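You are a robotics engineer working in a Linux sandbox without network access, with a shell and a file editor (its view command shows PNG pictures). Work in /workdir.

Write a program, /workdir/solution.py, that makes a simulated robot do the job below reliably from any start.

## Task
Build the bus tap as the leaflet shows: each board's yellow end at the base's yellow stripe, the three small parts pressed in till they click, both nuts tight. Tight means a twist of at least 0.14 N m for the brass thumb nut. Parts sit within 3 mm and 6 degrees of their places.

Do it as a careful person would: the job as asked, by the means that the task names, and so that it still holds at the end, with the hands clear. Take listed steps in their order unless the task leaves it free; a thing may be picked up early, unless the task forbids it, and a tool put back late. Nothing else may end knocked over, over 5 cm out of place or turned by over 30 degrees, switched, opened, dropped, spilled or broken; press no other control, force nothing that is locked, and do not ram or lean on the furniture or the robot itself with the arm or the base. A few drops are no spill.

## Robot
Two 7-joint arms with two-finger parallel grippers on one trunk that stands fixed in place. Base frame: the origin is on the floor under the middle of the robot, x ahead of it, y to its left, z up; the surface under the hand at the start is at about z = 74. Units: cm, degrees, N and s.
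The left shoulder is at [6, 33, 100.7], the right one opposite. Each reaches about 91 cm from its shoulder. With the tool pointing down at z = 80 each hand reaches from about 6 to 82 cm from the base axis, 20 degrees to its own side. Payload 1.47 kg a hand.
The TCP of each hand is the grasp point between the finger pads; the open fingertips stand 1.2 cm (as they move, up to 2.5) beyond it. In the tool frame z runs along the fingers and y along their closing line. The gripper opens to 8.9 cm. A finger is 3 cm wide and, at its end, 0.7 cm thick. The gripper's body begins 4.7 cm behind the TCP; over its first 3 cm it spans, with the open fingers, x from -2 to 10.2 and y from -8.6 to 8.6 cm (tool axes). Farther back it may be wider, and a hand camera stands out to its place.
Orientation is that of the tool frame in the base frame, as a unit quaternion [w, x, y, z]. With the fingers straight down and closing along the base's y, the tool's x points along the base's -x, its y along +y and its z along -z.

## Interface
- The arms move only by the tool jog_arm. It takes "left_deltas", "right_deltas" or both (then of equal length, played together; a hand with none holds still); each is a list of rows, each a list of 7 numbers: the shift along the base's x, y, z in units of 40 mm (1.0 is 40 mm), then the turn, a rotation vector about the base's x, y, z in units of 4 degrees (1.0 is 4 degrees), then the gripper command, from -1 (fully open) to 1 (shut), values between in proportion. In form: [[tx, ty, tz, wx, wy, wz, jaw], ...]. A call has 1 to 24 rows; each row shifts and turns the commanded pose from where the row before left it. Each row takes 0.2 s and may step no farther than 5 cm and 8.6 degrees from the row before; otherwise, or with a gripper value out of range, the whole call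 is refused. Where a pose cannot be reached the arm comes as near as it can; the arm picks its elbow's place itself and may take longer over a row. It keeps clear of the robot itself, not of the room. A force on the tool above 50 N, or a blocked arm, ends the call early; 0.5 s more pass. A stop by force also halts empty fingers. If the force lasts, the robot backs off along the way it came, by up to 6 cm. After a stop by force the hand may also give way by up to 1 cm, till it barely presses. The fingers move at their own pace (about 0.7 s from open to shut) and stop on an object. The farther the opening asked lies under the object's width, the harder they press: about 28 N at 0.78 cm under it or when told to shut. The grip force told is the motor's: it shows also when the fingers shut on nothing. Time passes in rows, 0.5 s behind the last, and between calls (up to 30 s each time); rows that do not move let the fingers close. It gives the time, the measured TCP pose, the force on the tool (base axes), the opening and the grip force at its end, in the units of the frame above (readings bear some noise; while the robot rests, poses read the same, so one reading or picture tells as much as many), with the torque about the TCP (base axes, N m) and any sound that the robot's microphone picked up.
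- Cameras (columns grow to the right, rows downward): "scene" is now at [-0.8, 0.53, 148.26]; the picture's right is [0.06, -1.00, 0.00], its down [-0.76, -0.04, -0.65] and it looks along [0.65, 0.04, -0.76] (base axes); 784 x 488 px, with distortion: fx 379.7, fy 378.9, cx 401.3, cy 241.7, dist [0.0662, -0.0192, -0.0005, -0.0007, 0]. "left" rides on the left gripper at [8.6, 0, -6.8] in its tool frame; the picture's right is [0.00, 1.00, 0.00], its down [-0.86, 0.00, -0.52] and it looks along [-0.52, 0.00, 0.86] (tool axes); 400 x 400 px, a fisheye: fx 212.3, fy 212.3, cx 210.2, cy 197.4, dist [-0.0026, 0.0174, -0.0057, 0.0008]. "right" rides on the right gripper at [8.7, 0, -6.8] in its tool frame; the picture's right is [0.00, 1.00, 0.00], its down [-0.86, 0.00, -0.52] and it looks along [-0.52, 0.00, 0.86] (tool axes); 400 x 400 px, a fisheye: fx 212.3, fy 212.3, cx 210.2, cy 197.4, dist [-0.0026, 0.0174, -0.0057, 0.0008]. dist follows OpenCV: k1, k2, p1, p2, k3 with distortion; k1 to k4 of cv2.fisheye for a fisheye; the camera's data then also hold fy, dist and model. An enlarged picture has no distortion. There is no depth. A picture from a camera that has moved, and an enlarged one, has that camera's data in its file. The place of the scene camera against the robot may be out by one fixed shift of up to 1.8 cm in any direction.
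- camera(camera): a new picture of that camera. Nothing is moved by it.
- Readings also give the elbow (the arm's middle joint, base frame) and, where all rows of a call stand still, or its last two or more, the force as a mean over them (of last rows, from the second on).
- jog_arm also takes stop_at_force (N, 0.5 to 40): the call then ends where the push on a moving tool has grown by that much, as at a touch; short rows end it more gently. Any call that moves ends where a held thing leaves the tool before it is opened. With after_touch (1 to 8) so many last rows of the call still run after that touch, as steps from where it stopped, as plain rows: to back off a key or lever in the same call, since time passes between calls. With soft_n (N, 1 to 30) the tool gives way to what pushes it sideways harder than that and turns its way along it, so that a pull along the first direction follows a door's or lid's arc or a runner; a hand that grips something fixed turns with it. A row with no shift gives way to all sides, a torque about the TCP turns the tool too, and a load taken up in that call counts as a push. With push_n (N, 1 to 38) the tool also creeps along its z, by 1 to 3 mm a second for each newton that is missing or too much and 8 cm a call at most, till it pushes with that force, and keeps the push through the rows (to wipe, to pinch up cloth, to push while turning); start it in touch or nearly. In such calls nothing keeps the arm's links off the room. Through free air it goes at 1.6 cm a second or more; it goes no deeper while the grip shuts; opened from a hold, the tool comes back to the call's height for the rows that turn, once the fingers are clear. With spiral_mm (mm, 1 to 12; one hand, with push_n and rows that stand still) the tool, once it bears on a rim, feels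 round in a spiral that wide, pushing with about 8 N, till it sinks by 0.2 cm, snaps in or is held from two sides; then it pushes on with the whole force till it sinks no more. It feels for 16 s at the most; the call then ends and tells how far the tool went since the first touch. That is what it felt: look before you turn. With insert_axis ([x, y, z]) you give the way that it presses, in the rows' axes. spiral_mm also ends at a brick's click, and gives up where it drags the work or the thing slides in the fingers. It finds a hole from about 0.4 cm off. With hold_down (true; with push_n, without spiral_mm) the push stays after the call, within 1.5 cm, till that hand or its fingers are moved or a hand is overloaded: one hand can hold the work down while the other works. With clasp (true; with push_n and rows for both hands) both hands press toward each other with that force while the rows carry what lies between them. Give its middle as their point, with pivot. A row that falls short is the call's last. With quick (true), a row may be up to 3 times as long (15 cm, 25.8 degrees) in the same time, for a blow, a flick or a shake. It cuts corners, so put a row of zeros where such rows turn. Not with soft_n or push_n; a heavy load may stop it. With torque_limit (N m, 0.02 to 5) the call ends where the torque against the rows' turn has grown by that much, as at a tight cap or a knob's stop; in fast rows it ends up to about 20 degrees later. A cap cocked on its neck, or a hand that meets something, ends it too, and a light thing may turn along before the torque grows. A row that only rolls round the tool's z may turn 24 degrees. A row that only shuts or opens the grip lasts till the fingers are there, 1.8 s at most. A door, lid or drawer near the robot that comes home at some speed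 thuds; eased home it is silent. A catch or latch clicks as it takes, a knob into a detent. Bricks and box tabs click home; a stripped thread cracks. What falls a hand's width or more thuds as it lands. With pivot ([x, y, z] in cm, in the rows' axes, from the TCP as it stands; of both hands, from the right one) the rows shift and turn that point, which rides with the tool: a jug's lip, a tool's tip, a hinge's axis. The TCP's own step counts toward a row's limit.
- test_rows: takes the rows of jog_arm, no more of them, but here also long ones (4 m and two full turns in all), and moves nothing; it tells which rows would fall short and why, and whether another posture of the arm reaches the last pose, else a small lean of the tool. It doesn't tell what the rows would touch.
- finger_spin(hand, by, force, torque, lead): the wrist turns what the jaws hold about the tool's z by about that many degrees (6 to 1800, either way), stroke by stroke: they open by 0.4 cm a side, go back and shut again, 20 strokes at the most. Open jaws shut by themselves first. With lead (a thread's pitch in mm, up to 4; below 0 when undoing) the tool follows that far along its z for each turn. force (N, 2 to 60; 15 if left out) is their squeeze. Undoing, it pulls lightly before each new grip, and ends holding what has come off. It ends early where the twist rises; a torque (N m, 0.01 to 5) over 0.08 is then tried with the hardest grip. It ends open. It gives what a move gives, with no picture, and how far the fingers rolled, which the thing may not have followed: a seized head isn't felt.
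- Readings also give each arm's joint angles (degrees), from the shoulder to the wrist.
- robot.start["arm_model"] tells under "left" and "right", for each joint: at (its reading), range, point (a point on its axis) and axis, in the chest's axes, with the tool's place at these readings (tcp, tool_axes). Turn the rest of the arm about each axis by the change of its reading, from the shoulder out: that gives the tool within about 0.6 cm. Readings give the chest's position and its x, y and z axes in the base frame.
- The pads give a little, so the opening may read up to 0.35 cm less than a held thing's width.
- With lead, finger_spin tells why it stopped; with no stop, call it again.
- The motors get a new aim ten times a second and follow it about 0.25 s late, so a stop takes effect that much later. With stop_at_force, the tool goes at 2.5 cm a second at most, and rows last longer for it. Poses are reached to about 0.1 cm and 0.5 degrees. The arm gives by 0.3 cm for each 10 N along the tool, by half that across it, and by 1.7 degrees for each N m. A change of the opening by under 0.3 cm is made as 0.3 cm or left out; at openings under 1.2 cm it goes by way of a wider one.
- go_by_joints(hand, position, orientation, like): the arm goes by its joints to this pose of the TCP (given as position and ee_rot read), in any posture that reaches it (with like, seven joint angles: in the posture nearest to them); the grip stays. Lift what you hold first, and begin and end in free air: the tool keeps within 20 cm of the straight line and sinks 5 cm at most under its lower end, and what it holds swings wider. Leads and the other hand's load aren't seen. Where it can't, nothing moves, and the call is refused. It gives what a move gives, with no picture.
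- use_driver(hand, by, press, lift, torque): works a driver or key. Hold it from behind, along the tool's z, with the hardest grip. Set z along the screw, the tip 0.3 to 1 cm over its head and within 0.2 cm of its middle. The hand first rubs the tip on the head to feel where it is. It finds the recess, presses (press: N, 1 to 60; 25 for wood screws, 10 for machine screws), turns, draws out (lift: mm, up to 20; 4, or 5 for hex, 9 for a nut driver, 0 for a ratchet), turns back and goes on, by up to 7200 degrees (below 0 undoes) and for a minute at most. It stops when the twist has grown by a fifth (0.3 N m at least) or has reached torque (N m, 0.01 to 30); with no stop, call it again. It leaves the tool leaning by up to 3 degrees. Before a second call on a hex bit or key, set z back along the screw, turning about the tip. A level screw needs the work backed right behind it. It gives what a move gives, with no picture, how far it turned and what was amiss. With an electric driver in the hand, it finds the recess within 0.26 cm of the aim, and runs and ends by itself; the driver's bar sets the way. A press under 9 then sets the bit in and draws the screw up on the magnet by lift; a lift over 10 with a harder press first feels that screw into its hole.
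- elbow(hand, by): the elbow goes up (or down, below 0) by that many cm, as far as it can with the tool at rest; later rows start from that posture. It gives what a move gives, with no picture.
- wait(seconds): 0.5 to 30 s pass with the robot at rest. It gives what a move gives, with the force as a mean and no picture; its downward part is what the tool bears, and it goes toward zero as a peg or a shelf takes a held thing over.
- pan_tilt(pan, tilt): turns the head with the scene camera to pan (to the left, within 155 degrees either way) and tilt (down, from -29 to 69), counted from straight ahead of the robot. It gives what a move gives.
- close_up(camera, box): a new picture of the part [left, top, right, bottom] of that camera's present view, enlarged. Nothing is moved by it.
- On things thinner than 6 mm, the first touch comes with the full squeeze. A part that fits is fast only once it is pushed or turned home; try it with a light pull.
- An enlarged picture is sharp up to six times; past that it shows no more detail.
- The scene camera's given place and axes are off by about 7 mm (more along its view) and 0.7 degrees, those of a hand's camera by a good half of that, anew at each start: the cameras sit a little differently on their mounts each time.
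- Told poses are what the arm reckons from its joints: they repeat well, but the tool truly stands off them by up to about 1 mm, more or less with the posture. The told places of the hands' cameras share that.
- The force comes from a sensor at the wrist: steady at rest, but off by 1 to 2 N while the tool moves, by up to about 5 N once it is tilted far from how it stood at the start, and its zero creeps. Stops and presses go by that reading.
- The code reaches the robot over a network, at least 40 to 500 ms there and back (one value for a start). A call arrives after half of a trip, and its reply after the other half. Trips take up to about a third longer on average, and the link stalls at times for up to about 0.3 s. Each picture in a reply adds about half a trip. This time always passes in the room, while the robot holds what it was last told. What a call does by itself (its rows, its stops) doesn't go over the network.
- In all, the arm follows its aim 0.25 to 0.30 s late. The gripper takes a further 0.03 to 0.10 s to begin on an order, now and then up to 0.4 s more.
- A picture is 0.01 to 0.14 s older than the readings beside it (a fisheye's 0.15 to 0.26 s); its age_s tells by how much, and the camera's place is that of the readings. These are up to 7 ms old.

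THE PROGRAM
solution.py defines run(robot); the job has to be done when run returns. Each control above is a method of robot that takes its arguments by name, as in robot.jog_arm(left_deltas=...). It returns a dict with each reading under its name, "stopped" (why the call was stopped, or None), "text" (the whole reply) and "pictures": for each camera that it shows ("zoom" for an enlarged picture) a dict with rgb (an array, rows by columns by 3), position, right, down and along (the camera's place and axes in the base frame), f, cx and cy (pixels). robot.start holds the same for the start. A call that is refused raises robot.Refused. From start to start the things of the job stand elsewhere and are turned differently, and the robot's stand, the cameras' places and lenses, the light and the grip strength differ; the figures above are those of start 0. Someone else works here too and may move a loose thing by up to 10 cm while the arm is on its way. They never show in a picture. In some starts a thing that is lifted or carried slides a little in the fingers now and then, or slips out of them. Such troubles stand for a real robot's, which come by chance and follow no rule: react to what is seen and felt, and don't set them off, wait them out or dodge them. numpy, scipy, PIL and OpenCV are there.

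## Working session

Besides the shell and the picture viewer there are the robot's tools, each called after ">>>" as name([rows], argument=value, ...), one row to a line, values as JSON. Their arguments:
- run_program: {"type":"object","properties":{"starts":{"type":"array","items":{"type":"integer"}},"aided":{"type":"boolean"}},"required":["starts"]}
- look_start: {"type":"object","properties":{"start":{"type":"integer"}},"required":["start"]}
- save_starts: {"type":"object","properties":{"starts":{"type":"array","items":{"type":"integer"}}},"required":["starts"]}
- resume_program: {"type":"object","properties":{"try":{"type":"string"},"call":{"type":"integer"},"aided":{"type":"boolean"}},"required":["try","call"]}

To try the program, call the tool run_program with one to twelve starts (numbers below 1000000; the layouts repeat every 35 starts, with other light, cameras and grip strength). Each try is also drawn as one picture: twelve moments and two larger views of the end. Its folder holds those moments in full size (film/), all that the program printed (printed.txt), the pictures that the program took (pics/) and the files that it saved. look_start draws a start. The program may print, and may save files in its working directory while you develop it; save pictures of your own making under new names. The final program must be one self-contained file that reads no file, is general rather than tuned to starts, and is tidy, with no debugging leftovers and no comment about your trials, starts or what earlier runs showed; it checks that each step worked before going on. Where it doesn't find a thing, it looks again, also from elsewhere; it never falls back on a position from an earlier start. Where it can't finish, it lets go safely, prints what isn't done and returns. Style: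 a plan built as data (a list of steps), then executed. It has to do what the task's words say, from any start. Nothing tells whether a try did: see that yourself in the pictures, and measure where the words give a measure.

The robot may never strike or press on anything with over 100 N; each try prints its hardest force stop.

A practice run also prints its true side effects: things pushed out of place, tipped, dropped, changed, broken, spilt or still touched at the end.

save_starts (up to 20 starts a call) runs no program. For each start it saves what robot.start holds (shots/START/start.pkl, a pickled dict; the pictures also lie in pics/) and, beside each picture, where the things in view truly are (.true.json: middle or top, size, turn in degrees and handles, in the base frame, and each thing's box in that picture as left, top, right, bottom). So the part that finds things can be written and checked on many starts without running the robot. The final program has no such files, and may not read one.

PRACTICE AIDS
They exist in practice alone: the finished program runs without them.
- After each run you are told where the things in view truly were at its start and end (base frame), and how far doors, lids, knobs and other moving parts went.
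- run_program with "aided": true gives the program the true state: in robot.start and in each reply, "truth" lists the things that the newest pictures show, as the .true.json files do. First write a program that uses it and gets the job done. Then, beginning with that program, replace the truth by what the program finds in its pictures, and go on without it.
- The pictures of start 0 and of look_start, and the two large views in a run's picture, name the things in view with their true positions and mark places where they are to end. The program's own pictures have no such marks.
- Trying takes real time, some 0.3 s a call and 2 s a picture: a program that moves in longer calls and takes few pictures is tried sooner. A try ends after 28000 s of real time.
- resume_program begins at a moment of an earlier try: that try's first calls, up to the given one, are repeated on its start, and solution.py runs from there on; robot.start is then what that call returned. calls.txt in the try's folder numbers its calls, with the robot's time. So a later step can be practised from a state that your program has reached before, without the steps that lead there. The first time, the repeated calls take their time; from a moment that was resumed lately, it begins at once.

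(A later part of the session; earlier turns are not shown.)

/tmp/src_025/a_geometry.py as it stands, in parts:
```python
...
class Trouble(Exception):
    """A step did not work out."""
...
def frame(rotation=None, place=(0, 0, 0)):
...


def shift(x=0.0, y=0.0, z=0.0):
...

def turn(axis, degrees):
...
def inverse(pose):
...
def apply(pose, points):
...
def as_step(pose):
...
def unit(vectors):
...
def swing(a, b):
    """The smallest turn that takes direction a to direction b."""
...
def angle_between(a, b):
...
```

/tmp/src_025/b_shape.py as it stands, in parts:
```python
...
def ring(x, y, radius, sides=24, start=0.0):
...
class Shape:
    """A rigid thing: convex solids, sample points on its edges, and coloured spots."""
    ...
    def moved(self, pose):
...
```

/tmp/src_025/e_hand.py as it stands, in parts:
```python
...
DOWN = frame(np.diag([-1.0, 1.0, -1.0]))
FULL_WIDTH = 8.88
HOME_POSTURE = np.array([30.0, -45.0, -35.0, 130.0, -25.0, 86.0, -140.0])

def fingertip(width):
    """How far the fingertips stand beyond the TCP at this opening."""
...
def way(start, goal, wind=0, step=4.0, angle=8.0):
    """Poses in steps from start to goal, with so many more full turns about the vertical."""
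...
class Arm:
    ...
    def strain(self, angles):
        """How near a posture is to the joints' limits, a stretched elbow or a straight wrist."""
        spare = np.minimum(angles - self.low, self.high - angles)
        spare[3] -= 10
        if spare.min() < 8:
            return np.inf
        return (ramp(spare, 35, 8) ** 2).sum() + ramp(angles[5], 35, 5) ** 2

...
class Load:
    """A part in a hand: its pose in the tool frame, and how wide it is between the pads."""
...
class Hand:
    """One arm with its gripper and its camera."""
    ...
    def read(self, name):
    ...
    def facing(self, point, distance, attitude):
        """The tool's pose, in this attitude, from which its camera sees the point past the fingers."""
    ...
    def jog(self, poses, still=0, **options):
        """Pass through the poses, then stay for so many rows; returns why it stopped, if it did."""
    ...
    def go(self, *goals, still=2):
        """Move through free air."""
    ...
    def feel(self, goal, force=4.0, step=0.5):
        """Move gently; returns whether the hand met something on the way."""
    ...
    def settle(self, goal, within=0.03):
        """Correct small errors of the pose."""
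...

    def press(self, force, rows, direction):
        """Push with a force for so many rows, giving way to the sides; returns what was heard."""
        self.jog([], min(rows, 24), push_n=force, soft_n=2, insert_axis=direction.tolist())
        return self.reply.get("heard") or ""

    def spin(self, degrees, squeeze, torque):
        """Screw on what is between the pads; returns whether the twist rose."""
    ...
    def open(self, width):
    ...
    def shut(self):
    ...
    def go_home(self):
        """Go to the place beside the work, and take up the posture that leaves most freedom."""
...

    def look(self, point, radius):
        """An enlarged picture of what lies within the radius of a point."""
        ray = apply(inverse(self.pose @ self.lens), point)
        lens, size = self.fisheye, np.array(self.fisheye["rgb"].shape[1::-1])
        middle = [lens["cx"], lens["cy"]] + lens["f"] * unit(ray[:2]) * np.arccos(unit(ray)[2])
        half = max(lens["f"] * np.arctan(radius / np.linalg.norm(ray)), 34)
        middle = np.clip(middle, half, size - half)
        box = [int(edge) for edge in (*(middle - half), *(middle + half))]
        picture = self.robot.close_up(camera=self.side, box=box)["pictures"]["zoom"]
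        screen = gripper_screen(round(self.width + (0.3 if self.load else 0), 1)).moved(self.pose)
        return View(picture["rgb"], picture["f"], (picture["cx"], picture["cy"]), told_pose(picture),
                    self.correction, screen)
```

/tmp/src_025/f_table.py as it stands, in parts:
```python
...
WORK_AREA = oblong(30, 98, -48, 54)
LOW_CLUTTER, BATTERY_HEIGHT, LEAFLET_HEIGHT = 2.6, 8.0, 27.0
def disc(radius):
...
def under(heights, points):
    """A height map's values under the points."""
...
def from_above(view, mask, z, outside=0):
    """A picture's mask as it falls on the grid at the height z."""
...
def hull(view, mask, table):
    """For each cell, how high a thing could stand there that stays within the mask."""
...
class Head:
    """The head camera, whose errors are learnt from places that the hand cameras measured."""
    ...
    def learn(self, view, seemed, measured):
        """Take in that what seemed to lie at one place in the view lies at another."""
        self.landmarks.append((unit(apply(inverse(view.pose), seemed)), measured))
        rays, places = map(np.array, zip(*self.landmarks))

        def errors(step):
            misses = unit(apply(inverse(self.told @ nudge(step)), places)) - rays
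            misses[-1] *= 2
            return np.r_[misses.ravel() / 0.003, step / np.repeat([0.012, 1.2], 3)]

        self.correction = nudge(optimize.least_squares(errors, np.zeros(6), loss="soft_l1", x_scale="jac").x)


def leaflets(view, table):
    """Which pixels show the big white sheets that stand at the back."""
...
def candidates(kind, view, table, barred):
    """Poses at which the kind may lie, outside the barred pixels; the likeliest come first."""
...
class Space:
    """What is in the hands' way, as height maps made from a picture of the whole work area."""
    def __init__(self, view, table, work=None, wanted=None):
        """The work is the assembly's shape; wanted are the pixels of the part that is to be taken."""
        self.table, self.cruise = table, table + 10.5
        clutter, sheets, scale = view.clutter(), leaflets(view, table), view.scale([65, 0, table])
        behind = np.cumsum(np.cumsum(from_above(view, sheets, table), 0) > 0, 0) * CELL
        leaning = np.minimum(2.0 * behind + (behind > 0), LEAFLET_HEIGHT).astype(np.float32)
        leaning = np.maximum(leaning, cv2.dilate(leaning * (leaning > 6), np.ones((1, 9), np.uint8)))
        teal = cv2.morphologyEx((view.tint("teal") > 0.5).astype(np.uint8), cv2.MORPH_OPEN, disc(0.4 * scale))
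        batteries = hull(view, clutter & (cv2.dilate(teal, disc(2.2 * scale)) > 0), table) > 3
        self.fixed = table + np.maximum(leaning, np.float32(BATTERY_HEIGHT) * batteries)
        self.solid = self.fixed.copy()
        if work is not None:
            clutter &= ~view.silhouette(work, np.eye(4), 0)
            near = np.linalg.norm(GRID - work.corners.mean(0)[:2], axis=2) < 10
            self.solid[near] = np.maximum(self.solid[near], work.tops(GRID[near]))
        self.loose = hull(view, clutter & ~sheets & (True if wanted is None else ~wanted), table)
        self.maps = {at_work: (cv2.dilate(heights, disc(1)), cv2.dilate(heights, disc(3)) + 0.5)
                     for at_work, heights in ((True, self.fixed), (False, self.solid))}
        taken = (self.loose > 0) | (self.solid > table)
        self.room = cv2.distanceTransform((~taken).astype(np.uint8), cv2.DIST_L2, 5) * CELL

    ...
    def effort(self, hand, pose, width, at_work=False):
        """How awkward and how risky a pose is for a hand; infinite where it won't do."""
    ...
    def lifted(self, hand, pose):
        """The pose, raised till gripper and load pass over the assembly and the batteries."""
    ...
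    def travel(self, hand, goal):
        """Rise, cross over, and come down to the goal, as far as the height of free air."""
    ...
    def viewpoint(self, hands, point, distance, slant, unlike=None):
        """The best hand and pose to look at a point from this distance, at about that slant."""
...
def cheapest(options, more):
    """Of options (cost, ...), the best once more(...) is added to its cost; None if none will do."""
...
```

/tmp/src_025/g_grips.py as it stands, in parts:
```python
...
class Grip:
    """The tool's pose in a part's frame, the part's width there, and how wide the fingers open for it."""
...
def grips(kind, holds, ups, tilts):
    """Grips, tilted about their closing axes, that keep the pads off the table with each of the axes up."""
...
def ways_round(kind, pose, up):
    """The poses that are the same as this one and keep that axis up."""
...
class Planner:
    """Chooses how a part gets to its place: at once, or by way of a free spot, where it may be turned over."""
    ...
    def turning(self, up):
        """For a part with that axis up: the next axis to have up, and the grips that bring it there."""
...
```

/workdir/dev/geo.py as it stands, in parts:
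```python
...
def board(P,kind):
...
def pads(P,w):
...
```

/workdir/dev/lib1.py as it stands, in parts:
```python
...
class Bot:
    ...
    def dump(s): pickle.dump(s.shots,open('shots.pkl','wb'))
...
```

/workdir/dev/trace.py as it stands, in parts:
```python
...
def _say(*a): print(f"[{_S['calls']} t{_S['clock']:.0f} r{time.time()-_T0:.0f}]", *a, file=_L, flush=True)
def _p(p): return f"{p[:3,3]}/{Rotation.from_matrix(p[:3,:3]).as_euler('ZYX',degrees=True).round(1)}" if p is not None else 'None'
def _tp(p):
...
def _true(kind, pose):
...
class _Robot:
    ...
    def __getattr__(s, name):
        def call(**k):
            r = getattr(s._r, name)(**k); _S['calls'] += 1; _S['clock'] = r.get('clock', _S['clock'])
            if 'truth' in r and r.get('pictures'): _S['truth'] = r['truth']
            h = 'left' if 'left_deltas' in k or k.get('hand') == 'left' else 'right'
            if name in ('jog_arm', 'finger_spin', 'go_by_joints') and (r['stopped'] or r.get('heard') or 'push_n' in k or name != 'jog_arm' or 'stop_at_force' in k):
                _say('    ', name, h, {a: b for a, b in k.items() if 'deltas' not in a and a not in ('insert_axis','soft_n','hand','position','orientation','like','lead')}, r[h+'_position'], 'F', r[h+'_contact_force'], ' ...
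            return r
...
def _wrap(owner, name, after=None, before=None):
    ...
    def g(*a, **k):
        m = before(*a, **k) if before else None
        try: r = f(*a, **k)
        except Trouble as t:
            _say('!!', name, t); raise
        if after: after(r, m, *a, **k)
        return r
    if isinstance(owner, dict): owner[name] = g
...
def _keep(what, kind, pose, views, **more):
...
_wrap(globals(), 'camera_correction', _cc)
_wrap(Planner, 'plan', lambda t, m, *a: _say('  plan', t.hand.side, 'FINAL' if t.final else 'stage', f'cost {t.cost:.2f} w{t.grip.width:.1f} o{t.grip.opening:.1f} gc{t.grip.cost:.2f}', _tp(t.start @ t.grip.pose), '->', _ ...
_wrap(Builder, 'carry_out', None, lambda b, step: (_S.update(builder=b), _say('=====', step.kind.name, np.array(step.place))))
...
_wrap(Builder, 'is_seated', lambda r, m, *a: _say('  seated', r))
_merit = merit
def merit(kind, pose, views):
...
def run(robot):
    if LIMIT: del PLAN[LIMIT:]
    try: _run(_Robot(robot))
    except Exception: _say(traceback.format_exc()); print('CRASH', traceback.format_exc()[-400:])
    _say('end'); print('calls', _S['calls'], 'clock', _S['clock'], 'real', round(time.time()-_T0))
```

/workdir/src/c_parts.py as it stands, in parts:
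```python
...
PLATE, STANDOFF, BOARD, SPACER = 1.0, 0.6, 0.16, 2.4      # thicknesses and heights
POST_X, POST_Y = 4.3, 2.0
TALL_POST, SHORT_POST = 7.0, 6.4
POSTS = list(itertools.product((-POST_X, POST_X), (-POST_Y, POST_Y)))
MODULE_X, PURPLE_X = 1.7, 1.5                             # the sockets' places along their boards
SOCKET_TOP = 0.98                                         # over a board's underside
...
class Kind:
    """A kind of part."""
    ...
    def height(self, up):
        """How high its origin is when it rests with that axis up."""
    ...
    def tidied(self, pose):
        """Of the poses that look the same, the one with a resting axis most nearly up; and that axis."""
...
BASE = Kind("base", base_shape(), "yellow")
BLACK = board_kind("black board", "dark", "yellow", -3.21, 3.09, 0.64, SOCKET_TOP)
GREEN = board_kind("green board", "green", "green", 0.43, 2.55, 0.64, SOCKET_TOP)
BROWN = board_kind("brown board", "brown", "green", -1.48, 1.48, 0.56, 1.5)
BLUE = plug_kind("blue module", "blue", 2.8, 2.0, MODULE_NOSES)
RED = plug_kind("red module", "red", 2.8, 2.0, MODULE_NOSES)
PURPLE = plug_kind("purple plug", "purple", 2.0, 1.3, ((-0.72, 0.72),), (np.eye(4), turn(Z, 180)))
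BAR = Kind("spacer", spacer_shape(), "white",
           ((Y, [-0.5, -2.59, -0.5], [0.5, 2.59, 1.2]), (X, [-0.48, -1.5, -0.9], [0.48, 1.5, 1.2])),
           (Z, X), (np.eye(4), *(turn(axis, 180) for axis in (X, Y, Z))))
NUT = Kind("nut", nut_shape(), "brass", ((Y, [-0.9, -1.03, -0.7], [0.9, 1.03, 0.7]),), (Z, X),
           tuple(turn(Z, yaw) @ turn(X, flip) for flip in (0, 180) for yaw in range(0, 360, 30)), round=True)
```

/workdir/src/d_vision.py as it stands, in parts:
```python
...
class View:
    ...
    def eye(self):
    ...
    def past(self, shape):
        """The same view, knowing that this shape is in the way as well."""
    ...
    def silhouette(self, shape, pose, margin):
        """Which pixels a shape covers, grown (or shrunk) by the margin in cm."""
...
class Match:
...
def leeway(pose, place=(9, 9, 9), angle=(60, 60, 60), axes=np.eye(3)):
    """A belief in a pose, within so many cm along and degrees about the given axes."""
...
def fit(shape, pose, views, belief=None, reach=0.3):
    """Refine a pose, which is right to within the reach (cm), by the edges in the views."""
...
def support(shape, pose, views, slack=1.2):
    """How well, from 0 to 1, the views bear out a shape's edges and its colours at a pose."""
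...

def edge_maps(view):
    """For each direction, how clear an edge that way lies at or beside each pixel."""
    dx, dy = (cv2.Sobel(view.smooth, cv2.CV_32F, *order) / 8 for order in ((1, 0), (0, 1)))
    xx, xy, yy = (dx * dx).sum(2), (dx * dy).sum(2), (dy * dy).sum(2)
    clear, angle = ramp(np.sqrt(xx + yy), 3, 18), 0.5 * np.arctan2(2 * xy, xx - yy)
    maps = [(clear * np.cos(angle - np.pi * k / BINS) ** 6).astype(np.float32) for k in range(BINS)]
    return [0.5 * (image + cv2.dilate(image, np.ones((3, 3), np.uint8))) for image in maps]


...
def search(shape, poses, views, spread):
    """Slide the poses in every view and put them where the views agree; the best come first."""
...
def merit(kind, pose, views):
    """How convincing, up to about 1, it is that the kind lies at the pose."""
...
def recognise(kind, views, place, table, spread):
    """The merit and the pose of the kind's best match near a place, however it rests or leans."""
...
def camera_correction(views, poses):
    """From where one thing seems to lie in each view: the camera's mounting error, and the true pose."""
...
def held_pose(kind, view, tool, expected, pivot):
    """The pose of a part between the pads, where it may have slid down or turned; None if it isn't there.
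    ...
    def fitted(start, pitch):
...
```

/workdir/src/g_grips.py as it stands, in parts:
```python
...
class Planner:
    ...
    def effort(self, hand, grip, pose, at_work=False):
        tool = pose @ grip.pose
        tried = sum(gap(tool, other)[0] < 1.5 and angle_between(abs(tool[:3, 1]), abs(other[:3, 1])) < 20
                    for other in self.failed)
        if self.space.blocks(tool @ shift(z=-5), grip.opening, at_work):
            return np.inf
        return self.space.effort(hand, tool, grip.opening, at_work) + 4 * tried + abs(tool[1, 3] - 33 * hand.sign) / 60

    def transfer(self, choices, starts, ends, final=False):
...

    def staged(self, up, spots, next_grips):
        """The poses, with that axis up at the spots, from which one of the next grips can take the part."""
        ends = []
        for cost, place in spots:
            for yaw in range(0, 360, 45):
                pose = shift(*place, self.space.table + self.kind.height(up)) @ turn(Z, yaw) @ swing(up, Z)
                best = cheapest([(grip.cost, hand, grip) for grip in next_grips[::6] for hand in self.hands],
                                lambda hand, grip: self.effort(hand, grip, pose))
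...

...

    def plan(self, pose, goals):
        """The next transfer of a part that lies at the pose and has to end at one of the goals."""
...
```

```bash
cd /workdir; cat > src/h_job.py <<'E'
# ---------------------------------------------------------------- finding things

TABLE = 74.0
CONVINCING = 0.6                  # the least merit of a part that counts as found
CALIBRATION_VIEWS = ((30, -25, 0), (110, 28, 0), (200, 0, 22), (290, 10, -22))      # yaw, pitch, roll
SWEEP = list(itertools.product((72, 48), (-4, -28, 22, 44)))                        # where the hands look again


class Bench:
    """The robot at its table: it looks about, and keeps what is known of the table and the assembly."""

    def __init__(self, robot):
        self.hands = [Hand(robot, side) for side in ("left", "right")]
        self.head = Head(robot)
        self.table, self.base, self.fitted = TABLE, None, []
        self.overview = self.space = None

    def assembly(self, without=None):
        """The base with what is fitted to it, in its own frame."""
        parts = [(BASE, np.eye(4)), *self.fitted]
        return sum((kind.shape.moved(pose) for kind, pose in parts if kind is not without), Shape())

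    def map_space(self, kind=None, pose=None):
        """Map what is in the hands' way, leaving out the part that is to be taken."""
        self.overview.correction = self.head.correction
        work = None if self.base is None else self.assembly().moved(self.base)
        wanted = self.overview.silhouette(kind.shape, pose, 0.6) if kind else None
        self.space = Space(self.overview, self.table, work, wanted)

    def park(self, hand):
        if self.space and hand.away:
            self.space.travel(hand, hand.home)
        hand.go_home()

    def move(self, hand, goal):
        """Bring a hand to or over the goal, with the other one out of its way."""
        for other in self.hands:
            if other is not hand and other.away:
                self.park(other)
        self.space.travel(hand, goal)

    def survey(self):
        for hand in self.hands:
            self.park(hand)
        self.overview = self.head.look(WORK_AREA, self.table)
        self.map_space()

    def view_of(self, point, radius, slant, hands=None, unlike=None):
        """A hand looks at a point; returns the hand and the view, which are None if no hand gets there."""
        best = self.space.viewpoint(hands or self.hands, point, max(20, 2.4 * radius), slant, unlike)
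        if not best:
            return None, None
        _, hand, pose = best
        self.move(hand, pose)
        view = hand.look(point, radius)
        return hand, view if self.base is None else view.past(self.assembly().moved(self.base))

    def inspect(self, kind, rough, spread=1.5):
        """Measure the kind near a rough pose from two sides; returns its pose, or None if it isn't there."""
        radius = 0.55 * kind.size + spread + 0.8
        foot = apply(rough, kind.shape.corners)[:, 2].min()
        level = foot if foot > self.table + 0.7 else self.table
        hand, first = self.view_of(rough[:3, 3], radius, 12)
        if not hand:
            return None
        score, pose = recognise(kind, [first], rough[:3, 3], level, spread)
        if score < CONVINCING - 0.12:
            return None
        hand, second = self.view_of(pose[:3, 3], radius - spread / 2, 35, [hand], first)
        if not hand:
            return None
        score, pose = recognise(kind, [first, second], pose[:3, 3], level, 1.2)
        return pose if score > CONVINCING else None

    def seen_from_head(self, kind):
        """Where the overview may show the kind: first the places that a closer look bears out."""
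        barred = leaflets(self.overview, self.table) | self.overview.silhouette(self.assembly(), self.base, -0.3)
        doubtful = []
        for rough in candidates(kind, self.overview, self.table, barred)[:12]:
            close = self.head.look(ring(*rough[:2, 3], 11, 4), rough[2, 3])
            score, pose = recognise(kind, [close], rough[:3, 3], self.table, 1.2)
            if score > CONVINCING:
                yield pose
            else:
                doubtful.append((score, pose))
        yield from (pose for _, pose in sorted(doubtful, key=lambda result: -result[0])[:3])

    def seen_from_hand(self, kind, point, radius, levels):
        """Where a hand's look round a point shows the kind resting at one of the levels."""
        hand, view = self.view_of(np.array(point), radius, 12)
        if not hand:
            return []
        barred = np.zeros(view.rgb.shape[:2], bool)
        for other, pose in self.fitted:
            if other is kind:
                barred |= view.silhouette(kind.shape, self.base @ pose, 0.1)
        results = [recognise(kind, [view], rough[:3, 3], level, 1.0) for level in levels
                   for rough in candidates(kind, view, level, barred)[:4]
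                   if under(self.space.fixed, rough[:3, 3]) < self.table + BATTERY_HEIGHT + 1]
        return [pose for score, pose in sorted(results, key=lambda result: -result[0])[:2] if score > CONVINCING]

    def loose_parts(self, kind, dropped):
        """The poses of the loose parts of a kind, one by one; one that was dropped may lie on the assembly."""
        def measured(roughs, learn=False):
            for rough in roughs:
                pose = self.inspect(kind, rough)
                if pose is not None:
                    if learn:
                        self.head.learn(self.overview, rough[:3, 3], pose[:3, 3])
                    yield pose

        if dropped:
            deck = max([0] + [pose[2, 3] + BOARD for other, pose in self.fitted if other.ledge])
            levels = self.base[2, 3] + np.unique([0, deck, deck + 1.2, deck + SPACER, SHORT_POST])
            yield from measured(self.seen_from_hand(kind, apply(self.base, deck * Z), 11, levels))
        yield from measured(self.seen_from_head(kind), learn=True)
        for x, y in SWEEP:
            yield from measured(self.seen_from_hand(kind, (x, y, self.table), 16, [self.table]))

    def find_base(self):
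        """Find the base, and learn from it how the cameras sit and how high the table is."""
        self.survey()
        for rough in candidates(BASE, self.overview, self.table, leaflets(self.overview, self.table))[:2]:
            pose = rough
            for hand in sorted(self.hands, key=lambda hand: -hand.sign * rough[1, 3]):
                pose = pose if pose is None else self.calibrate(hand, pose)
            if pose is not None:
                self.base, self.table = pose, pose[2, 3] - PLATE - 0.1
                self.head.learn(self.overview, rough[:3, 3], pose[:3, 3])
                return
        raise Trouble("the base was not found")

    def calibrate(self, hand, pose):
        """Look at the base from several sides; corrects the hand's camera and returns the base's pose."""
        views, poses = [], []
        for yaw, pitch, roll in CALIBRATION_VIEWS:
            middle = apply(pose, [0, 0, 2])
            attitudes = [turn(Z, hand.sign * (yaw + more)) @ DOWN @ turn(Y, share * pitch) @ turn(X, share * roll)
                         for share in (1, -1, 0) for more in (0, -30, 30)]
            best = cheapest([(rank / 3, hand.facing(middle, 25, attitude)) for rank, attitude in enumerate(attitudes)],
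                            lambda tool: self.space.effort(hand, self.space.lifted(hand, tool), hand.width))
            if not best:
                continue
            self.move(hand, best[1])
            view = hand.look(middle, 10 if views else 12)
            guesses = [pose @ turn(Z, angle) for angle in range(-12, 13, 3)]
            starts = [start for _, start in search(BASE.shape, guesses, [view], 1.5 if views else 4)[:2]]
            seen = best_fit(BASE.shape, starts, [view], (2, 2, 2), (5, 5, 10))
            if merit(BASE, seen, [view]) > CONVINCING:
                views, poses, pose = [*views, view], [*poses, seen], seen
        if len(views) < 3:
            return None
        hand.correction, pose = camera_correction(views, poses)
        return pose

    def check_base(self):
        """Make sure from the overview that the base is where it was, else measure it anew."""
        work = Kind("base", self.assembly(), "yellow")
        guesses = [self.base @ turn(Z, angle) for angle in (0, -6, 6)]
        score, seen = search(work.shape, guesses, [self.overview], 2.0)[0]
        if score > 0.5 and gap(seen, self.base)[0] < 0.8 and gap(seen, self.base)[1] < 3:
            return
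        former, self.base = self.base, None
        try:
            for rough in candidates(work, self.overview, self.table, leaflets(self.overview, self.table))[:3]:
                self.base = self.inspect(work, rough)
                if self.base is not None:
                    return self.map_space()
            raise Trouble("the base was not found")
        finally:
            self.base = former if self.base is None else self.base

    def track(self, view, board=None, far=False):
        """Measure the base anew, and the board that takes a plug; returns the frame in which places count."""
        views, starts = [view.past(self.assembly(without=BASE).moved(self.base))], [self.base]
        if far:
            guesses = [self.base @ turn(Z, angle) for angle in np.arange(-6, 7, 1.5)]
            starts += [start for _, start in search(BASE.shape, guesses, views, 1.2)[:3]]
        base = best_fit(BASE.shape, starts, views, (0.5, 0.5, 0.003) if far else (0.02, 0.02, 0.003),
                        (0.02, 0.02, 3 if far else 0.1), (0.2, 0.5) if far else (0.15,))
        if far and merit(BASE, base, views) < CONVINCING:
            raise Trouble("the base is no longer where it was")
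        self.base = base
        if board is None:
            return base
        nominal = next(pose for kind, pose in self.fitted if kind is board)
        views = [view.past(self.assembly(without=board).moved(base))]
        seen = best_fit(board.shape, [base @ nominal], views, (0.03, 0.03, 0.003), (0.02, 0.02, 0.5), (0.2,))
        return seen @ inverse(nominal)


# ---------------------------------------------------------------- the job

SLIDE_FORCE, SNAP_FORCE, NUT_TORQUE = 7, 24, 0.18
SEATED = 0.25                     # how near to its place a part has to be
THREAD = 0.7                      # how high over its place a nut may sit when it begins to turn
ATTEMPTS = 6


@dataclass
class Step:
    """An action on a part, the part's place on the base, and the board that it plugs into."""
    action: object
    kind: Kind
    place: tuple
    board: Kind = None
    attempts: int = 0


class Builder(Bench):
    """Fetches and fits the parts."""

    def __init__(self, robot):
        super().__init__(robot)
        self.failed = []              # tool poses that led to trouble

    def pick(self, transfer, kind):
        """Take the part, after a last look at it."""
        hand, grip, start = transfer.hand, transfer.grip, transfer.start
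        hand.open(grip.opening)
        self.approach(hand, start @ grip.pose, kind)
        view = hand.look(start[:3, 3], 0.55 * kind.size + 1.2)
        pose = best_fit(kind.shape, [start], [view], (0.2, 0.2, 0.003), (0.1, 0.1, 2), (0.25,))
        if merit(kind, pose, [view]) < CONVINCING - 0.1:
            raise Trouble(f"the {kind.name} is no longer where it was")
        tool = (frame(start[:3, :3], pose[:3, 3]) if kind.round else pose) @ grip.pose
        hand.go(tool @ shift(z=-2.5))
        if hand.feel(tool):
            hand.go(hand.pose @ shift(z=-0.1))
        else:
            hand.settle(tool, 0.06)
        if gap(hand.pose, tool)[0] < 0.4:
            hand.shut()
        if abs(hand.width - grip.width) > 0.35:
            self.failed += [tool, tool @ turn(Z, 180)]
            hand.open(grip.opening)
            hand.go(hand.pose @ shift(z=-3))
            raise Trouble(f"the fingers did not get hold of the {kind.name}")
        offset = apply(inverse(hand.pose), tool[:3, 3]) * [1, 0, 1]
        hand.load = Load(kind, shift(*offset) @ inverse(grip.pose), grip.width)
        hand.jog(way(hand.pose, shift(z=2.5) @ hand.pose, step=0.7))

    def approach(self, hand, tool, kind):
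        """Bring the open fingers in line with a grip, a little short of it."""
        before = tool @ shift(z=-5)
        self.move(hand, before)
        if hand.feel(before, step=1.0):
            self.failed.append(tool)
            raise Trouble(f"the hand met something over the {kind.name}")

    def release(self, hand):
        """Open the fingers a little, and draw them back along the tool."""
        if hand.load:
            hand.open(hand.width + 0.8)
        hand.jog(way(hand.pose, hand.pose @ shift(z=-3.5), step=0.8), 1)

    def put_down(self, hand, end):
        """Set the held part down so that it rests at the end pose."""
        tool = end @ inverse(hand.load.pose)
        self.move(hand, tool)
        if not hand.feel(shift(z=0.7) @ tool):
            hand.feel(shift(z=-0.3) @ tool, force=3, step=0.1)
        self.release(hand)

    def free_hands(self):
        """Put down what a hand still holds, where there is room."""
        for hand in self.hands:
            if hand.load:
                self.put_down(hand, Planner(self.space, [hand], hand.load.kind, []).refuge(hand))

    def fetch(self, step):
        """Get the part into a hand with the grip that fits it; returns the hand and the part's seat."""
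        kind = step.kind
        goals = ways_round(kind, self.base @ shift(*step.place), Z)
        for pose in self.loose_parts(kind, dropped=step.attempts > 1):
            for moves in range(5):
                self.map_space(kind, pose)
                transfer = Planner(self.space, self.hands, kind, self.failed).plan(pose, goals, moves > 0)
                if not transfer:
                    break
                self.pick(transfer, kind)
                if transfer.final:
                    return transfer.hand, inverse(self.base) @ transfer.end
                self.put_down(transfer.hand, transfer.end)
                pose = self.inspect(kind, transfer.end)
                if pose is None:
                    raise Trouble(f"the {kind.name} did not come to rest as it should")
        raise Trouble(f"no {kind.name} was found where a hand can take it")

    def line_up(self, hand, step, seat, lift):
        """Hold the part just over its seat, by what the hand's camera shows; returns the seated tool pose."""
        load = hand.load

        def over(work, height):
            return work @ shift(z=height) @ seat @ inverse(load.pose)

        def past_load(view):
            return view.past(load.kind.shape.moved(hand.pose @ load.pose))

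        self.move(hand, over(self.base, max(lift, TALL_POST - seat[2, 3]) + 2.5))
        work = self.track(past_load(hand.look(apply(self.base, 3 * Z), 9.5)), far=True)
        for _ in range(4):
            if hand.feel(over(work, lift)):
                hand.go(shift(z=0.5) @ hand.pose)
            view = hand.look(apply(hand.pose, load.pose[:3, 3]), 0.5 * load.kind.size + 3.5)
            hand.measure_load(view)
            work = self.track(past_load(view), step.board)
            distance, angle = gap(hand.pose, over(work, lift))
            if distance < 0.25 and angle < 2:
                hand.settle(over(work, lift))
                return over(work, 0)
        raise Trouble(f"the {load.kind.name} can't be lined up over its place")

    def short_of(self, hand, seated):
        """How far the tool stands over its seated pose."""
        return (hand.pose[:3, 3] - seated[:3, 3]) @ self.base[:3, 2]

    def draw_back(self, hand, seated, lift):
        """Take the part off again, after it didn't go home."""
        self.failed.append(seated)
        rise = max(0.3, lift - self.short_of(hand, seated))
        hand.jog(way(hand.pose, shift(*rise * self.base[:3, 2]) @ hand.pose, step=0.4), 1)

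    def thread(self, hand, step, seat, within):
        """Lower the part down the posts, till it is that near to its seat."""
        lift, down = TALL_POST + 0.4 + step.kind.height(Z) - seat[2, 3], -self.base[:3, 2]
        for again in (False, True, True):
            seated, before = self.line_up(hand, step, seat, lift), np.inf
            if again:
                hand.seek(SLIDE_FORCE + 2, down)
            while within - 0.2 < self.short_of(hand, seated) < before - 0.15:
                before = self.short_of(hand, seated)
                hand.press(SLIDE_FORCE, down)
            if self.short_of(hand, seated) < within:
                return
            self.draw_back(hand, seated, lift)
        raise Trouble(f"the {step.kind.name} does not go down the posts")

    def click_in(self, hand, step, seat):
        """Press a plug into its socket till it clicks."""
        for _ in range(3):
            seated = self.line_up(hand, step, seat, 1.1)
            if hand.seek(SNAP_FORCE, -self.base[:3, 2]):
                return
            self.draw_back(hand, seated, 1.1)
        raise Trouble(f"the {step.kind.name} does not click in")

    def seating(self, step, hands=None):
        """Look at a part's place; returns how high over it the part sits, which is infinite if it isn't there."""
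        kind, seat = step.kind, shift(*step.place)
        hand, _ = self.view_of(apply(self.base, step.place), 4, 30, hands)
        if not hand:
            raise Trouble("no hand can get a view of the assembly")
        view = hand.look(apply(self.base, 3 * Z), 10).past(kind.shape.moved(self.base @ seat))
        seat = self.track(view, step.board, far=True) @ seat
        view = hand.look(seat[:3, 3], 0.55 * kind.size + 2).past(self.assembly(without=NUT).moved(self.base))
        starts = [seat @ shift(z=rise) for rise in (0, 0.3, 0.6, 0.9)]
        pose = best_fit(kind.shape, starts, [view], (0.03, 0.03, 0.3), (2, 2, 2), (0.25,))
        error = inverse(seat) @ pose
        there = (merit(kind, pose, [view]) > CONVINCING - 0.1 and np.linalg.norm(error[:2, 3]) < SEATED
                 and angle_between(error[:3, 2], Z) < 4)
        return abs(error[2, 3]) if there else np.inf

    def install(self, step, fix, within=SEATED):
        """Fetch a part, fix it, let go and check it, unless an earlier attempt has got it there after all."""
        if step.attempts == 1 or self.seating(step) > within:
            hand, seat = self.fetch(step)
            fix(hand, seat)
            self.release(hand)
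            if self.seating(step, [hand]) > within:
                raise Trouble(f"the {step.kind.name} is not seated")
        self.fitted.append((step.kind, shift(*step.place)))

    def stack(self, step):
        self.install(step, lambda hand, seat: self.thread(hand, step, seat, SEATED))

    def plug_in(self, step):
        self.install(step, lambda hand, seat: self.click_in(hand, step, seat))

    def start_nut(self, step):
        def fix(hand, seat):
            self.thread(hand, step, seat, THREAD)
            hand.spin(720, 15, 0.07)

        self.install(step, fix, THREAD)

    def tighten(self, step):
        """Run a nut down its post, then turn it hard with a fresh, deep grip."""
        hand, grip, tool = Planner(self.space, self.hands, NUT, self.failed).in_place(self.base @ shift(*step.place))
        seated = inverse(self.base) @ tool
        hand.open(grip.opening)
        self.approach(hand, tool, NUT)
        self.track(hand.look(apply(self.base, 3 * Z), 10), far=True)
        seated = self.base @ seated
        hand.go(seated @ shift(z=-2.5))
        if hand.feel(seated @ shift(z=-0.35)):
            self.failed.append(tool)
            raise Trouble("the fingers met something beside the nut")
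        if not any(hand.spin(1080, 15, 0.07) for _ in range(4)):
            raise Trouble("the nut does not come to a stop")
        hand.feel(shift(*-self.short_of(hand, seated) * self.base[:3, 2]) @ hand.pose, step=0.1)
        tight = hand.spin(45, 60, NUT_TORQUE)
        self.release(hand)
        if not tight or self.seating(step, [hand]) > SEATED:
            raise Trouble("the nut is not tight")

    def carry_out(self, step):
        step.attempts += 1
        self.free_hands()
        self.survey()
        self.check_base()
        step.action(self, step)

    def finish(self):
        self.free_hands()
        for hand in self.hands:
            self.park(hand)


def plan():
    """The leaflet's steps."""
    low, middle, top = STANDOFF + np.arange(3) * (BOARD + SPACER)        # the undersides of the three boards
    plug, spacer, nut = SOCKET_TOP + 0.3, BOARD + SPACER / 2, BOARD + 0.7
    return [
        Step(Builder.stack, BLACK, (0, 0, low)),
        Step(Builder.plug_in, BLUE, (-MODULE_X, 0, low + plug), BLACK),
        Step(Builder.plug_in, RED, (MODULE_X, 0, low + plug), BLACK),
        Step(Builder.stack, BAR, (-POST_X, 0, low + spacer)),
        Step(Builder.stack, BAR, (POST_X, 0, low + spacer)),
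        Step(Builder.stack, GREEN, (0, 0, middle)),
        Step(Builder.plug_in, PURPLE, (PURPLE_X, 0, middle + plug), GREEN),
        Step(Builder.stack, BAR, (-POST_X, 0, middle + spacer)),
        Step(Builder.stack, BAR, (POST_X, 0, middle + spacer)),
        Step(Builder.stack, BROWN, (0, 0, top)),
        Step(Builder.start_nut, NUT, (POST_X, POST_Y, top + nut)),
        Step(Builder.start_nut, NUT, (-POST_X, -POST_Y, top + nut)),
        Step(Builder.tighten, NUT, (POST_X, POST_Y, top + nut)),
        Step(Builder.tighten, NUT, (-POST_X, -POST_Y, top + nut)),
    ]


def persevere(action, *arguments):
    """Try an action till it works; returns whether it did."""
    for _ in range(ATTEMPTS):
        try:
            action(*arguments)
            return True
        except (Trouble, ValueError, cv2.error) as trouble:
            print(f"Trouble: {trouble}.")
    return False


def run(robot):
    builder, steps = Builder(robot), plan()
    if persevere(builder.find_base):
        while steps and persevere(builder.carry_out, steps[0]):
            steps.pop(0)
    persevere(builder.finish)
    missing = ", ".join(f"{step.action.__name__.replace('_', ' ')} ({step.kind.name})" for step in steps)
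    print(f"Not done: {missing}." if steps else "The bus tap is built.")
E
python3 - <<'E'
def sub(f,a,b,n=1):
    s=open(f).read(); assert s.count(a)>=1,(f,a); open(f,'w').write(s.replace(a,b) if n==0 else s.replace(a,b,n))
f='/workdir/src/d_vision.py'
sub(f,'''def edge_maps(view):''','''def best_fit(shape, starts, views, place, angle, reaches=(0.25, 0.6)):
    """Of the fits from these starts, each within that leeway, the one that the views bear out best."""
    poses = [fit(shape, start, views, leeway(start, place, angle), reach) for start in starts for reach in reaches]
    return max(poses, key=lambda pose: support(shape, pose, views)[0])


def edge_maps(view):''')
f='/workdir/src/e_hand.py'
sub(f,'''        spare[3] -= 10
''','''        spare -= [0, 0, 0, 10, 0, 0, 15]
''')
sub(f,'''    def press(self, force, rows, direction):
        """Push with a force for so many rows, giving way to the sides; returns what was heard."""
        self.jog([], min(rows, 24), push_n=force, soft_n=2, insert_axis=direction.tolist())
        return self.reply.get("heard") or ""
''','''    def press(self, force, direction):
        """Push with a force for two seconds, giving way to the sides."""
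        self.jog([], 10, push_n=force, soft_n=2, insert_axis=direction.tolist())

    def seek(self, force, direction):
        """Feel round for the hole and push home; returns whether a click was heard."""
        self.jog([], 2, push_n=force, spiral_mm=4, insert_axis=direction.tolist())
        return any(sound in (self.reply.get("heard") or "") for sound in ("snap", "click"))
''')
sub(f,'''    def look(self, point, radius):''','''    def measure_load(self, view):
        """See how the part sits between the pads."""
        load, tool = self.load, self.pose
        pose = held_pose(load.kind, view, tool, tool @ load.pose, apply(tool, (fingertip(load.width) - 0.4) * Z))
        if pose is None:
            raise Trouble(f"the {load.kind.name} does not sit in the fingers as it should")
        load.pose = inverse(tool) @ pose

    def look(self, point, radius):''')
sub(f,'''FULL_WIDTH = 8.88
''','''FULL_WIDTH = 8.88
''')
sub('/workdir/src/c_parts.py','''POSTS = list(''','''NUT_PITCH = 0.8                                           # mm
POSTS = list(''')
f='/workdir/src/f_table.py'
sub(f,'''        batteries = hull(view, clutter & (cv2.dilate(teal, disc(2.2 * scale)) > 0), table) > 3
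''','''        cells = ndimage.binary_closing(clutter & (cv2.dilate(teal, disc(2.2 * scale)) > 0), disc(2))
        levels = table + np.linspace(1, BATTERY_HEIGHT - 1, 13)
        batteries = np.mean([from_above(view, cells, level) for level in levels], 0) > 0.9
''')
sub(f,'''        self.landmarks.append((unit(apply(inverse(view.pose), seemed)), measured))
''','''        if angle_between(seemed - view.eye, measured - view.eye) > 2.5:
            return
        self.landmarks.append((unit(apply(inverse(view.pose), seemed)), measured))
''')
f='/workdir/src/g_grips.py'
sub(f,'''        tried = sum(gap(tool, other)[0] < 1.5 and angle_between(abs(tool[:3, 1]), abs(other[:3, 1])) < 20
                    for other in self.failed)
''','''        tried = sum(distance < 1.5 and angle < 20 for distance, angle in (gap(tool, other) for other in self.failed))
''')
sub(f,'''        return self.space.effort(hand, tool, grip.opening, at_work) + 4 * tried + abs(tool[1, 3] - 33 * hand.sign) / 60
''','''        across = abs(tool[1, 3] - 33 * hand.sign) / 60
        return self.space.effort(hand, tool, grip.opening, at_work) + (0.5 if at_work else 4) * tried + across
''')
s=open(f).read()
s=s[:s.index('    def plan(self')]+'''    def plan(self, pose, goals, moved):
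        """The next transfer of a part that has to get from the pose to one of the goals; None if there is none."""
        pose, up = self.kind.tidied(pose)
        starts, (next_up, choices) = ways_round(self.kind, pose, up), self.turning(up)
        if up[2] > 0.5:
            onward = self.transfer(choices, starts, [(0, goal) for goal in goals], final=True)
        elif moved or (under(self.space.room, pose[:3, 3]) > 5 and pose[0, 3] < 56):
            spots = [(0, pose[:2, 3]), *self.spots(2)]
            onward = self.transfer(choices, starts, self.staged(next_up, spots, self.turning(next_up)[1]))
        else:
            onward = None
        if onward and (moved or onward.cost < 5):
            return onward
        carrying = grips(self.kind, self.kind.holds, [up], (0, -15, 15, -30, 30, -45, 45))
        aside = self.transfer(carrying, starts, self.staged(up, self.spots(3), choices))
        return onward if not aside or (onward and onward.cost < aside.cost + 1) else aside

    def in_place(self, pose):
        """The best hand, grip and tool pose for working on a part of the assembly."""
        grip = self.fitting[0]
        best = cheapest([(0, hand, way_round) for hand in self.hands for way_round in ways_round(self.kind, pose, Z)],
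                        lambda hand, way_round: self.effort(hand, grip, way_round, at_work=True))
        if not best:
            raise Trouble(f"no hand can reach the {self.kind.name}")
        return best[1], grip, best[2] @ grip.pose

    def refuge(self, hand):
        """A pose at a free spot in which the hand can leave the part that it holds."""
        grip, pose = Grip(inverse(hand.load.pose), hand.width, hand.width + 0.8, 0), hand.pose @ hand.load.pose
        up = max(self.kind.rests, key=lambda axis: pose[2, :3] @ axis)
        ends = [(cost, self.lying(up, place, yaw)) for cost, place in self.spots(5) for yaw in range(0, 360, 45)]
        best = cheapest(ends, lambda end: self.effort(hand, grip, end))
        return best[1] if best else frame(pose[:3, :3], self.lying(up, self.spots(1)[0][1], 0)[:3, 3])


'''
s=s.replace('''    def staged(self, up''','''    def lying(self, up, place, yaw):
        return shift(*place, self.space.table + self.kind.height(up)) @ turn(Z, yaw) @ swing(up, Z)

    def staged(self, up''').replace('''                pose = shift(*place, self.space.table + self.kind.height(up)) @ turn(Z, yaw) @ swing(up, Z)
''','''                pose = self.lying(up, place, yaw)
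''')
open(f,'w').write(s)
f='/workdir/dev/trace.py'
s=open(f).read()
a=s.index("_wrap(Planner, 'plan'"); b=s.index("_merit = merit")
s=s[:a]+'''_wrap(Planner, 'plan', lambda t, m, *a: _say('  plan', *((t.hand.side, 'FINAL' if t.final else 'stage', f'cost {t.cost:.2f} w{t.grip.width:.1f} o{t.grip.opening:.1f} gc{t.grip.cost:.2f}', _tp(t.start @ t.grip.pose), '->', _tp(t.end @ t.grip.pose)) if t else ('NONE',)), f'{time.time()-m:.1f}s'), lambda *a: time.time())
_wrap(Builder, 'carry_out', None, lambda b, step: (_S.update(builder=b), _S.pop('seated', 0), _say('=====', step.action.__name__, step.kind.name, np.array(step.place), step.attempts + 1)))
_wrap(Bench, 'find_base', lambda r, m, b: _say('table', round(b.table, 2)), lambda b: _S.update(builder=b))
_wrap(Bench, 'check_base', lambda r, m, b: gap(m, b.base)[0] > 0 and _say('  BASE ANEW', _p(m), _p(b.base), _true(BASE, b.base)), lambda b: b.base.copy())
_wrap(Bench, 'seen_from_hand', lambda r, m, b, kind, point, *a: _say('  from hand', np.array(point), [_p(p) for p in r]))
_wrap(Builder, 'pick', lambda r, m, b, t, kind, *a: _say('  picked', t.hand.read('width'), 'offset', as_step(t.hand.load.pose @ t.grip.pose)[3:], t.hand.read('joint angles').round()))
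def _ml(r, old, hand, view, *a):
    e = as_step(inverse(old) @ hand.load.pose); k = hand.load.kind; p = hand.pose @ hand.load.pose
    _say('  load', view.id, 'moved', hand.load.pose[:3, 3] - old[:3, 3], np.degrees(old[:3,:3] @ e[:3]).round(1), np.array(support(k.shape, p, [view])), _true(k, p)); _keep('load', k, p, [view], tool=hand.pose, old=old, width=hand.load.width)
_wrap(Hand, 'measure_load', _ml, lambda hand, view, *a: hand.load.pose.copy())
def _tr(r, old, b, view, board=None, far=False):
    e = as_step(inverse(old) @ b.base); f = as_step(inverse(b.base) @ r)
    v = view.past(b.assembly(without=BASE).moved(b.base))
    _say('  track', view.id, 'far' if far else '', e[3:5], np.degrees(e[2]).round(2), np.array(support(BASE.shape, b.base, [v])), *(('board', f[3:5], np.degrees(f[2]).round(2)) if board else ()), _true(BASE, b.base)); _keep('track', BASE, b.base, [v])
_wrap(Bench, 'track', _tr, lambda b, *a, **k: b.base.copy())
def _lu(r, m, b, hand, step, slot, lift):
    e = inverse(b.base) @ hand.pose @ inverse(r) @ b.base; _S['seated'] = r
    _say('  lined up: off', apply(inverse(frame(b.base[:3,:3])), hand.pose[:3,3] - r[:3,3]) - [0,0,lift], np.degrees(as_step(e)[:3]).round(1), hand.read('joint angles').round())
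_wrap(Builder, 'line_up', _lu)
for _n in ('press', 'seek'): _wrap(Hand, _n, lambda r, m, hand, *a, _n=_n: 'seated' in _S and _say('      off', _n, apply(inverse(frame(_S['builder'].base[:3,:3])), hand.pose[:3,3] - _S['seated'][:3,3]), np.degrees(as_step(_S['seated'] @ inverse(hand.pose))[:3]).round(1)))
_wrap(Builder, 'seating', lambda r, m, *a: _say('  seating', round(r, 2)))
'''+s[b:]
s=s.replace("    if LIMIT: del PLAN[LIMIT:]\n","    global plan\n    full = plan()\n    plan = lambda: full[:LIMIT or None]\n")
s=s.replace("r.get('fingers rolled', ''))","[l for l in r['text'].splitlines() if 'roll' in l] if name == 'finger_spin' else '')")
s=s.replace("_say('!!', name, t); raise","_say('!!', name, t); raise\n        except Exception:\n            _say('!!!', name, traceback.format_exc()[-600:]); raise")
s=s.replace("or 'stop_at_force' in k):","or 0):").replace("or name != 'jog_arm' or","or name == 'finger_spin' or")
s=s.replace("r = getattr(s._r, name)(**k); _S['calls'] += 1;","_S['calls'] += 1; r = getattr(s._r, name)(**k);")
open(f,'w').write(s)
E
cat > dev/survey_tail.py <<'E'

import pickle
def run(robot):
    b = Builder(robot); b.survey(); out = dict(table=b.table)
    def keep(v): return dict(rgb=v.rgb, focal=v.focal, centre=v.centre, told=v.told)
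    out['overview'] = keep(b.overview)
    r = robot.camera(camera='scene'); out['truth'] = r['truth']
    rough = candidates(BASE, b.overview, b.table, leaflets(b.overview, b.table))[0]
    b.base = rough; out['base'] = rough; out['close'] = []
    barred = leaflets(b.overview, b.table) | b.overview.silhouette(b.assembly(), b.base, -0.3)
    for kind, n in ((BLACK, 1), (GREEN, 1), (BROWN, 1), (BLUE, 1), (RED, 1), (PURPLE, 1), (BAR, 4), (NUT, 2)):
        for rough in candidates(kind, b.overview, b.table, barred)[:n + 2]:
            out['close'].append(dict(kind=kind.name, rough=rough, view=keep(b.head.look(ring(*rough[:2, 3], 11, 4), rough[2, 3]))))
    pickle.dump(out, open('survey.pkl', 'wb'))
E
dev/make.sh 0 3
```

```text
1942 solution.py
```

```bash
cd /workdir; cat > dev/sub.py <<'E'
def sub(f,a,b,n=1):
    f='/workdir/'+f; s=open(f).read(); assert s.count(a)>=1,(f,a); open(f,'w').write(s.replace(a,b) if n==0 else s.replace(a,b,n))
E
python3 - <<'E'
exec(open('/workdir/dev/sub.py').read())
f='src/h_job.py'
sub(f,'''        view = hand.look(point, radius)
        return hand, view if self.base is None else view.past(self.assembly().moved(self.base))
''','''        return hand, hand.look(point, radius)

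    def past_work(self, view, without=None):
        """The view, knowing that the assembly is in the way."""
        return view if self.base is None else view.past(self.assembly(without).moved(self.base))
''')
sub(f,'''        score, pose = recognise(kind, [first], rough[:3, 3], level, spread)''','''        score, pose = recognise(kind, [self.past_work(first)], rough[:3, 3], level, spread)''')
sub(f,'''recognise(kind, [first, second], pose[:3, 3], level, 1.2)''','''recognise(kind, [self.past_work(first), self.past_work(second)], pose[:3, 3], level, 1.2)''')
sub(f,'''        barred = np.zeros(view.rgb.shape[:2], bool)
''','''        view, barred = self.past_work(view), np.zeros(view.rgb.shape[:2], bool)
''')
sub(f,'''[view.past(self.assembly(without=BASE).moved(self.base))], [self.base]''','''[self.past_work(view, without=BASE)], [self.base]''')
sub(f,'''        views = [view.past(self.assembly(without=board).moved(base))]
''','''        views = [self.past_work(view, without=board)]
''')
sub(f,'''        hand, _ = self.view_of(apply(self.base, step.place), 4, 30, hands)
''','''        hand, view = self.view_of(apply(self.base, step.place), 10, 30, hands)
''')
sub(f,'''        view = hand.look(apply(self.base, 3 * Z), 10).past(kind.shape.moved(self.base @ seat))
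        seat = self.track(view, step.board, far=True) @ seat
        view = hand.look(seat[:3, 3], 0.55 * kind.size + 2).past(self.assembly(without=NUT).moved(self.base))
''','''        seat = self.track(view.past(kind.shape.moved(self.base @ seat)), step.board, far=True) @ seat
        view = self.past_work(hand.look(seat[:3, 3], 0.55 * kind.size + 2), without=NUT)
''')
sub(f,'''            if hand.seek(SNAP_FORCE, -self.base[:3, 2]):''','''            if hand.seek(SNAP_FORCE, -self.base[:3, 2]) or self.short_of(hand, seated) < SEATED:''')
E
cat src/[a-z]_*.py dev/survey_tail.py > solution.py
```

```text
(no output)
```

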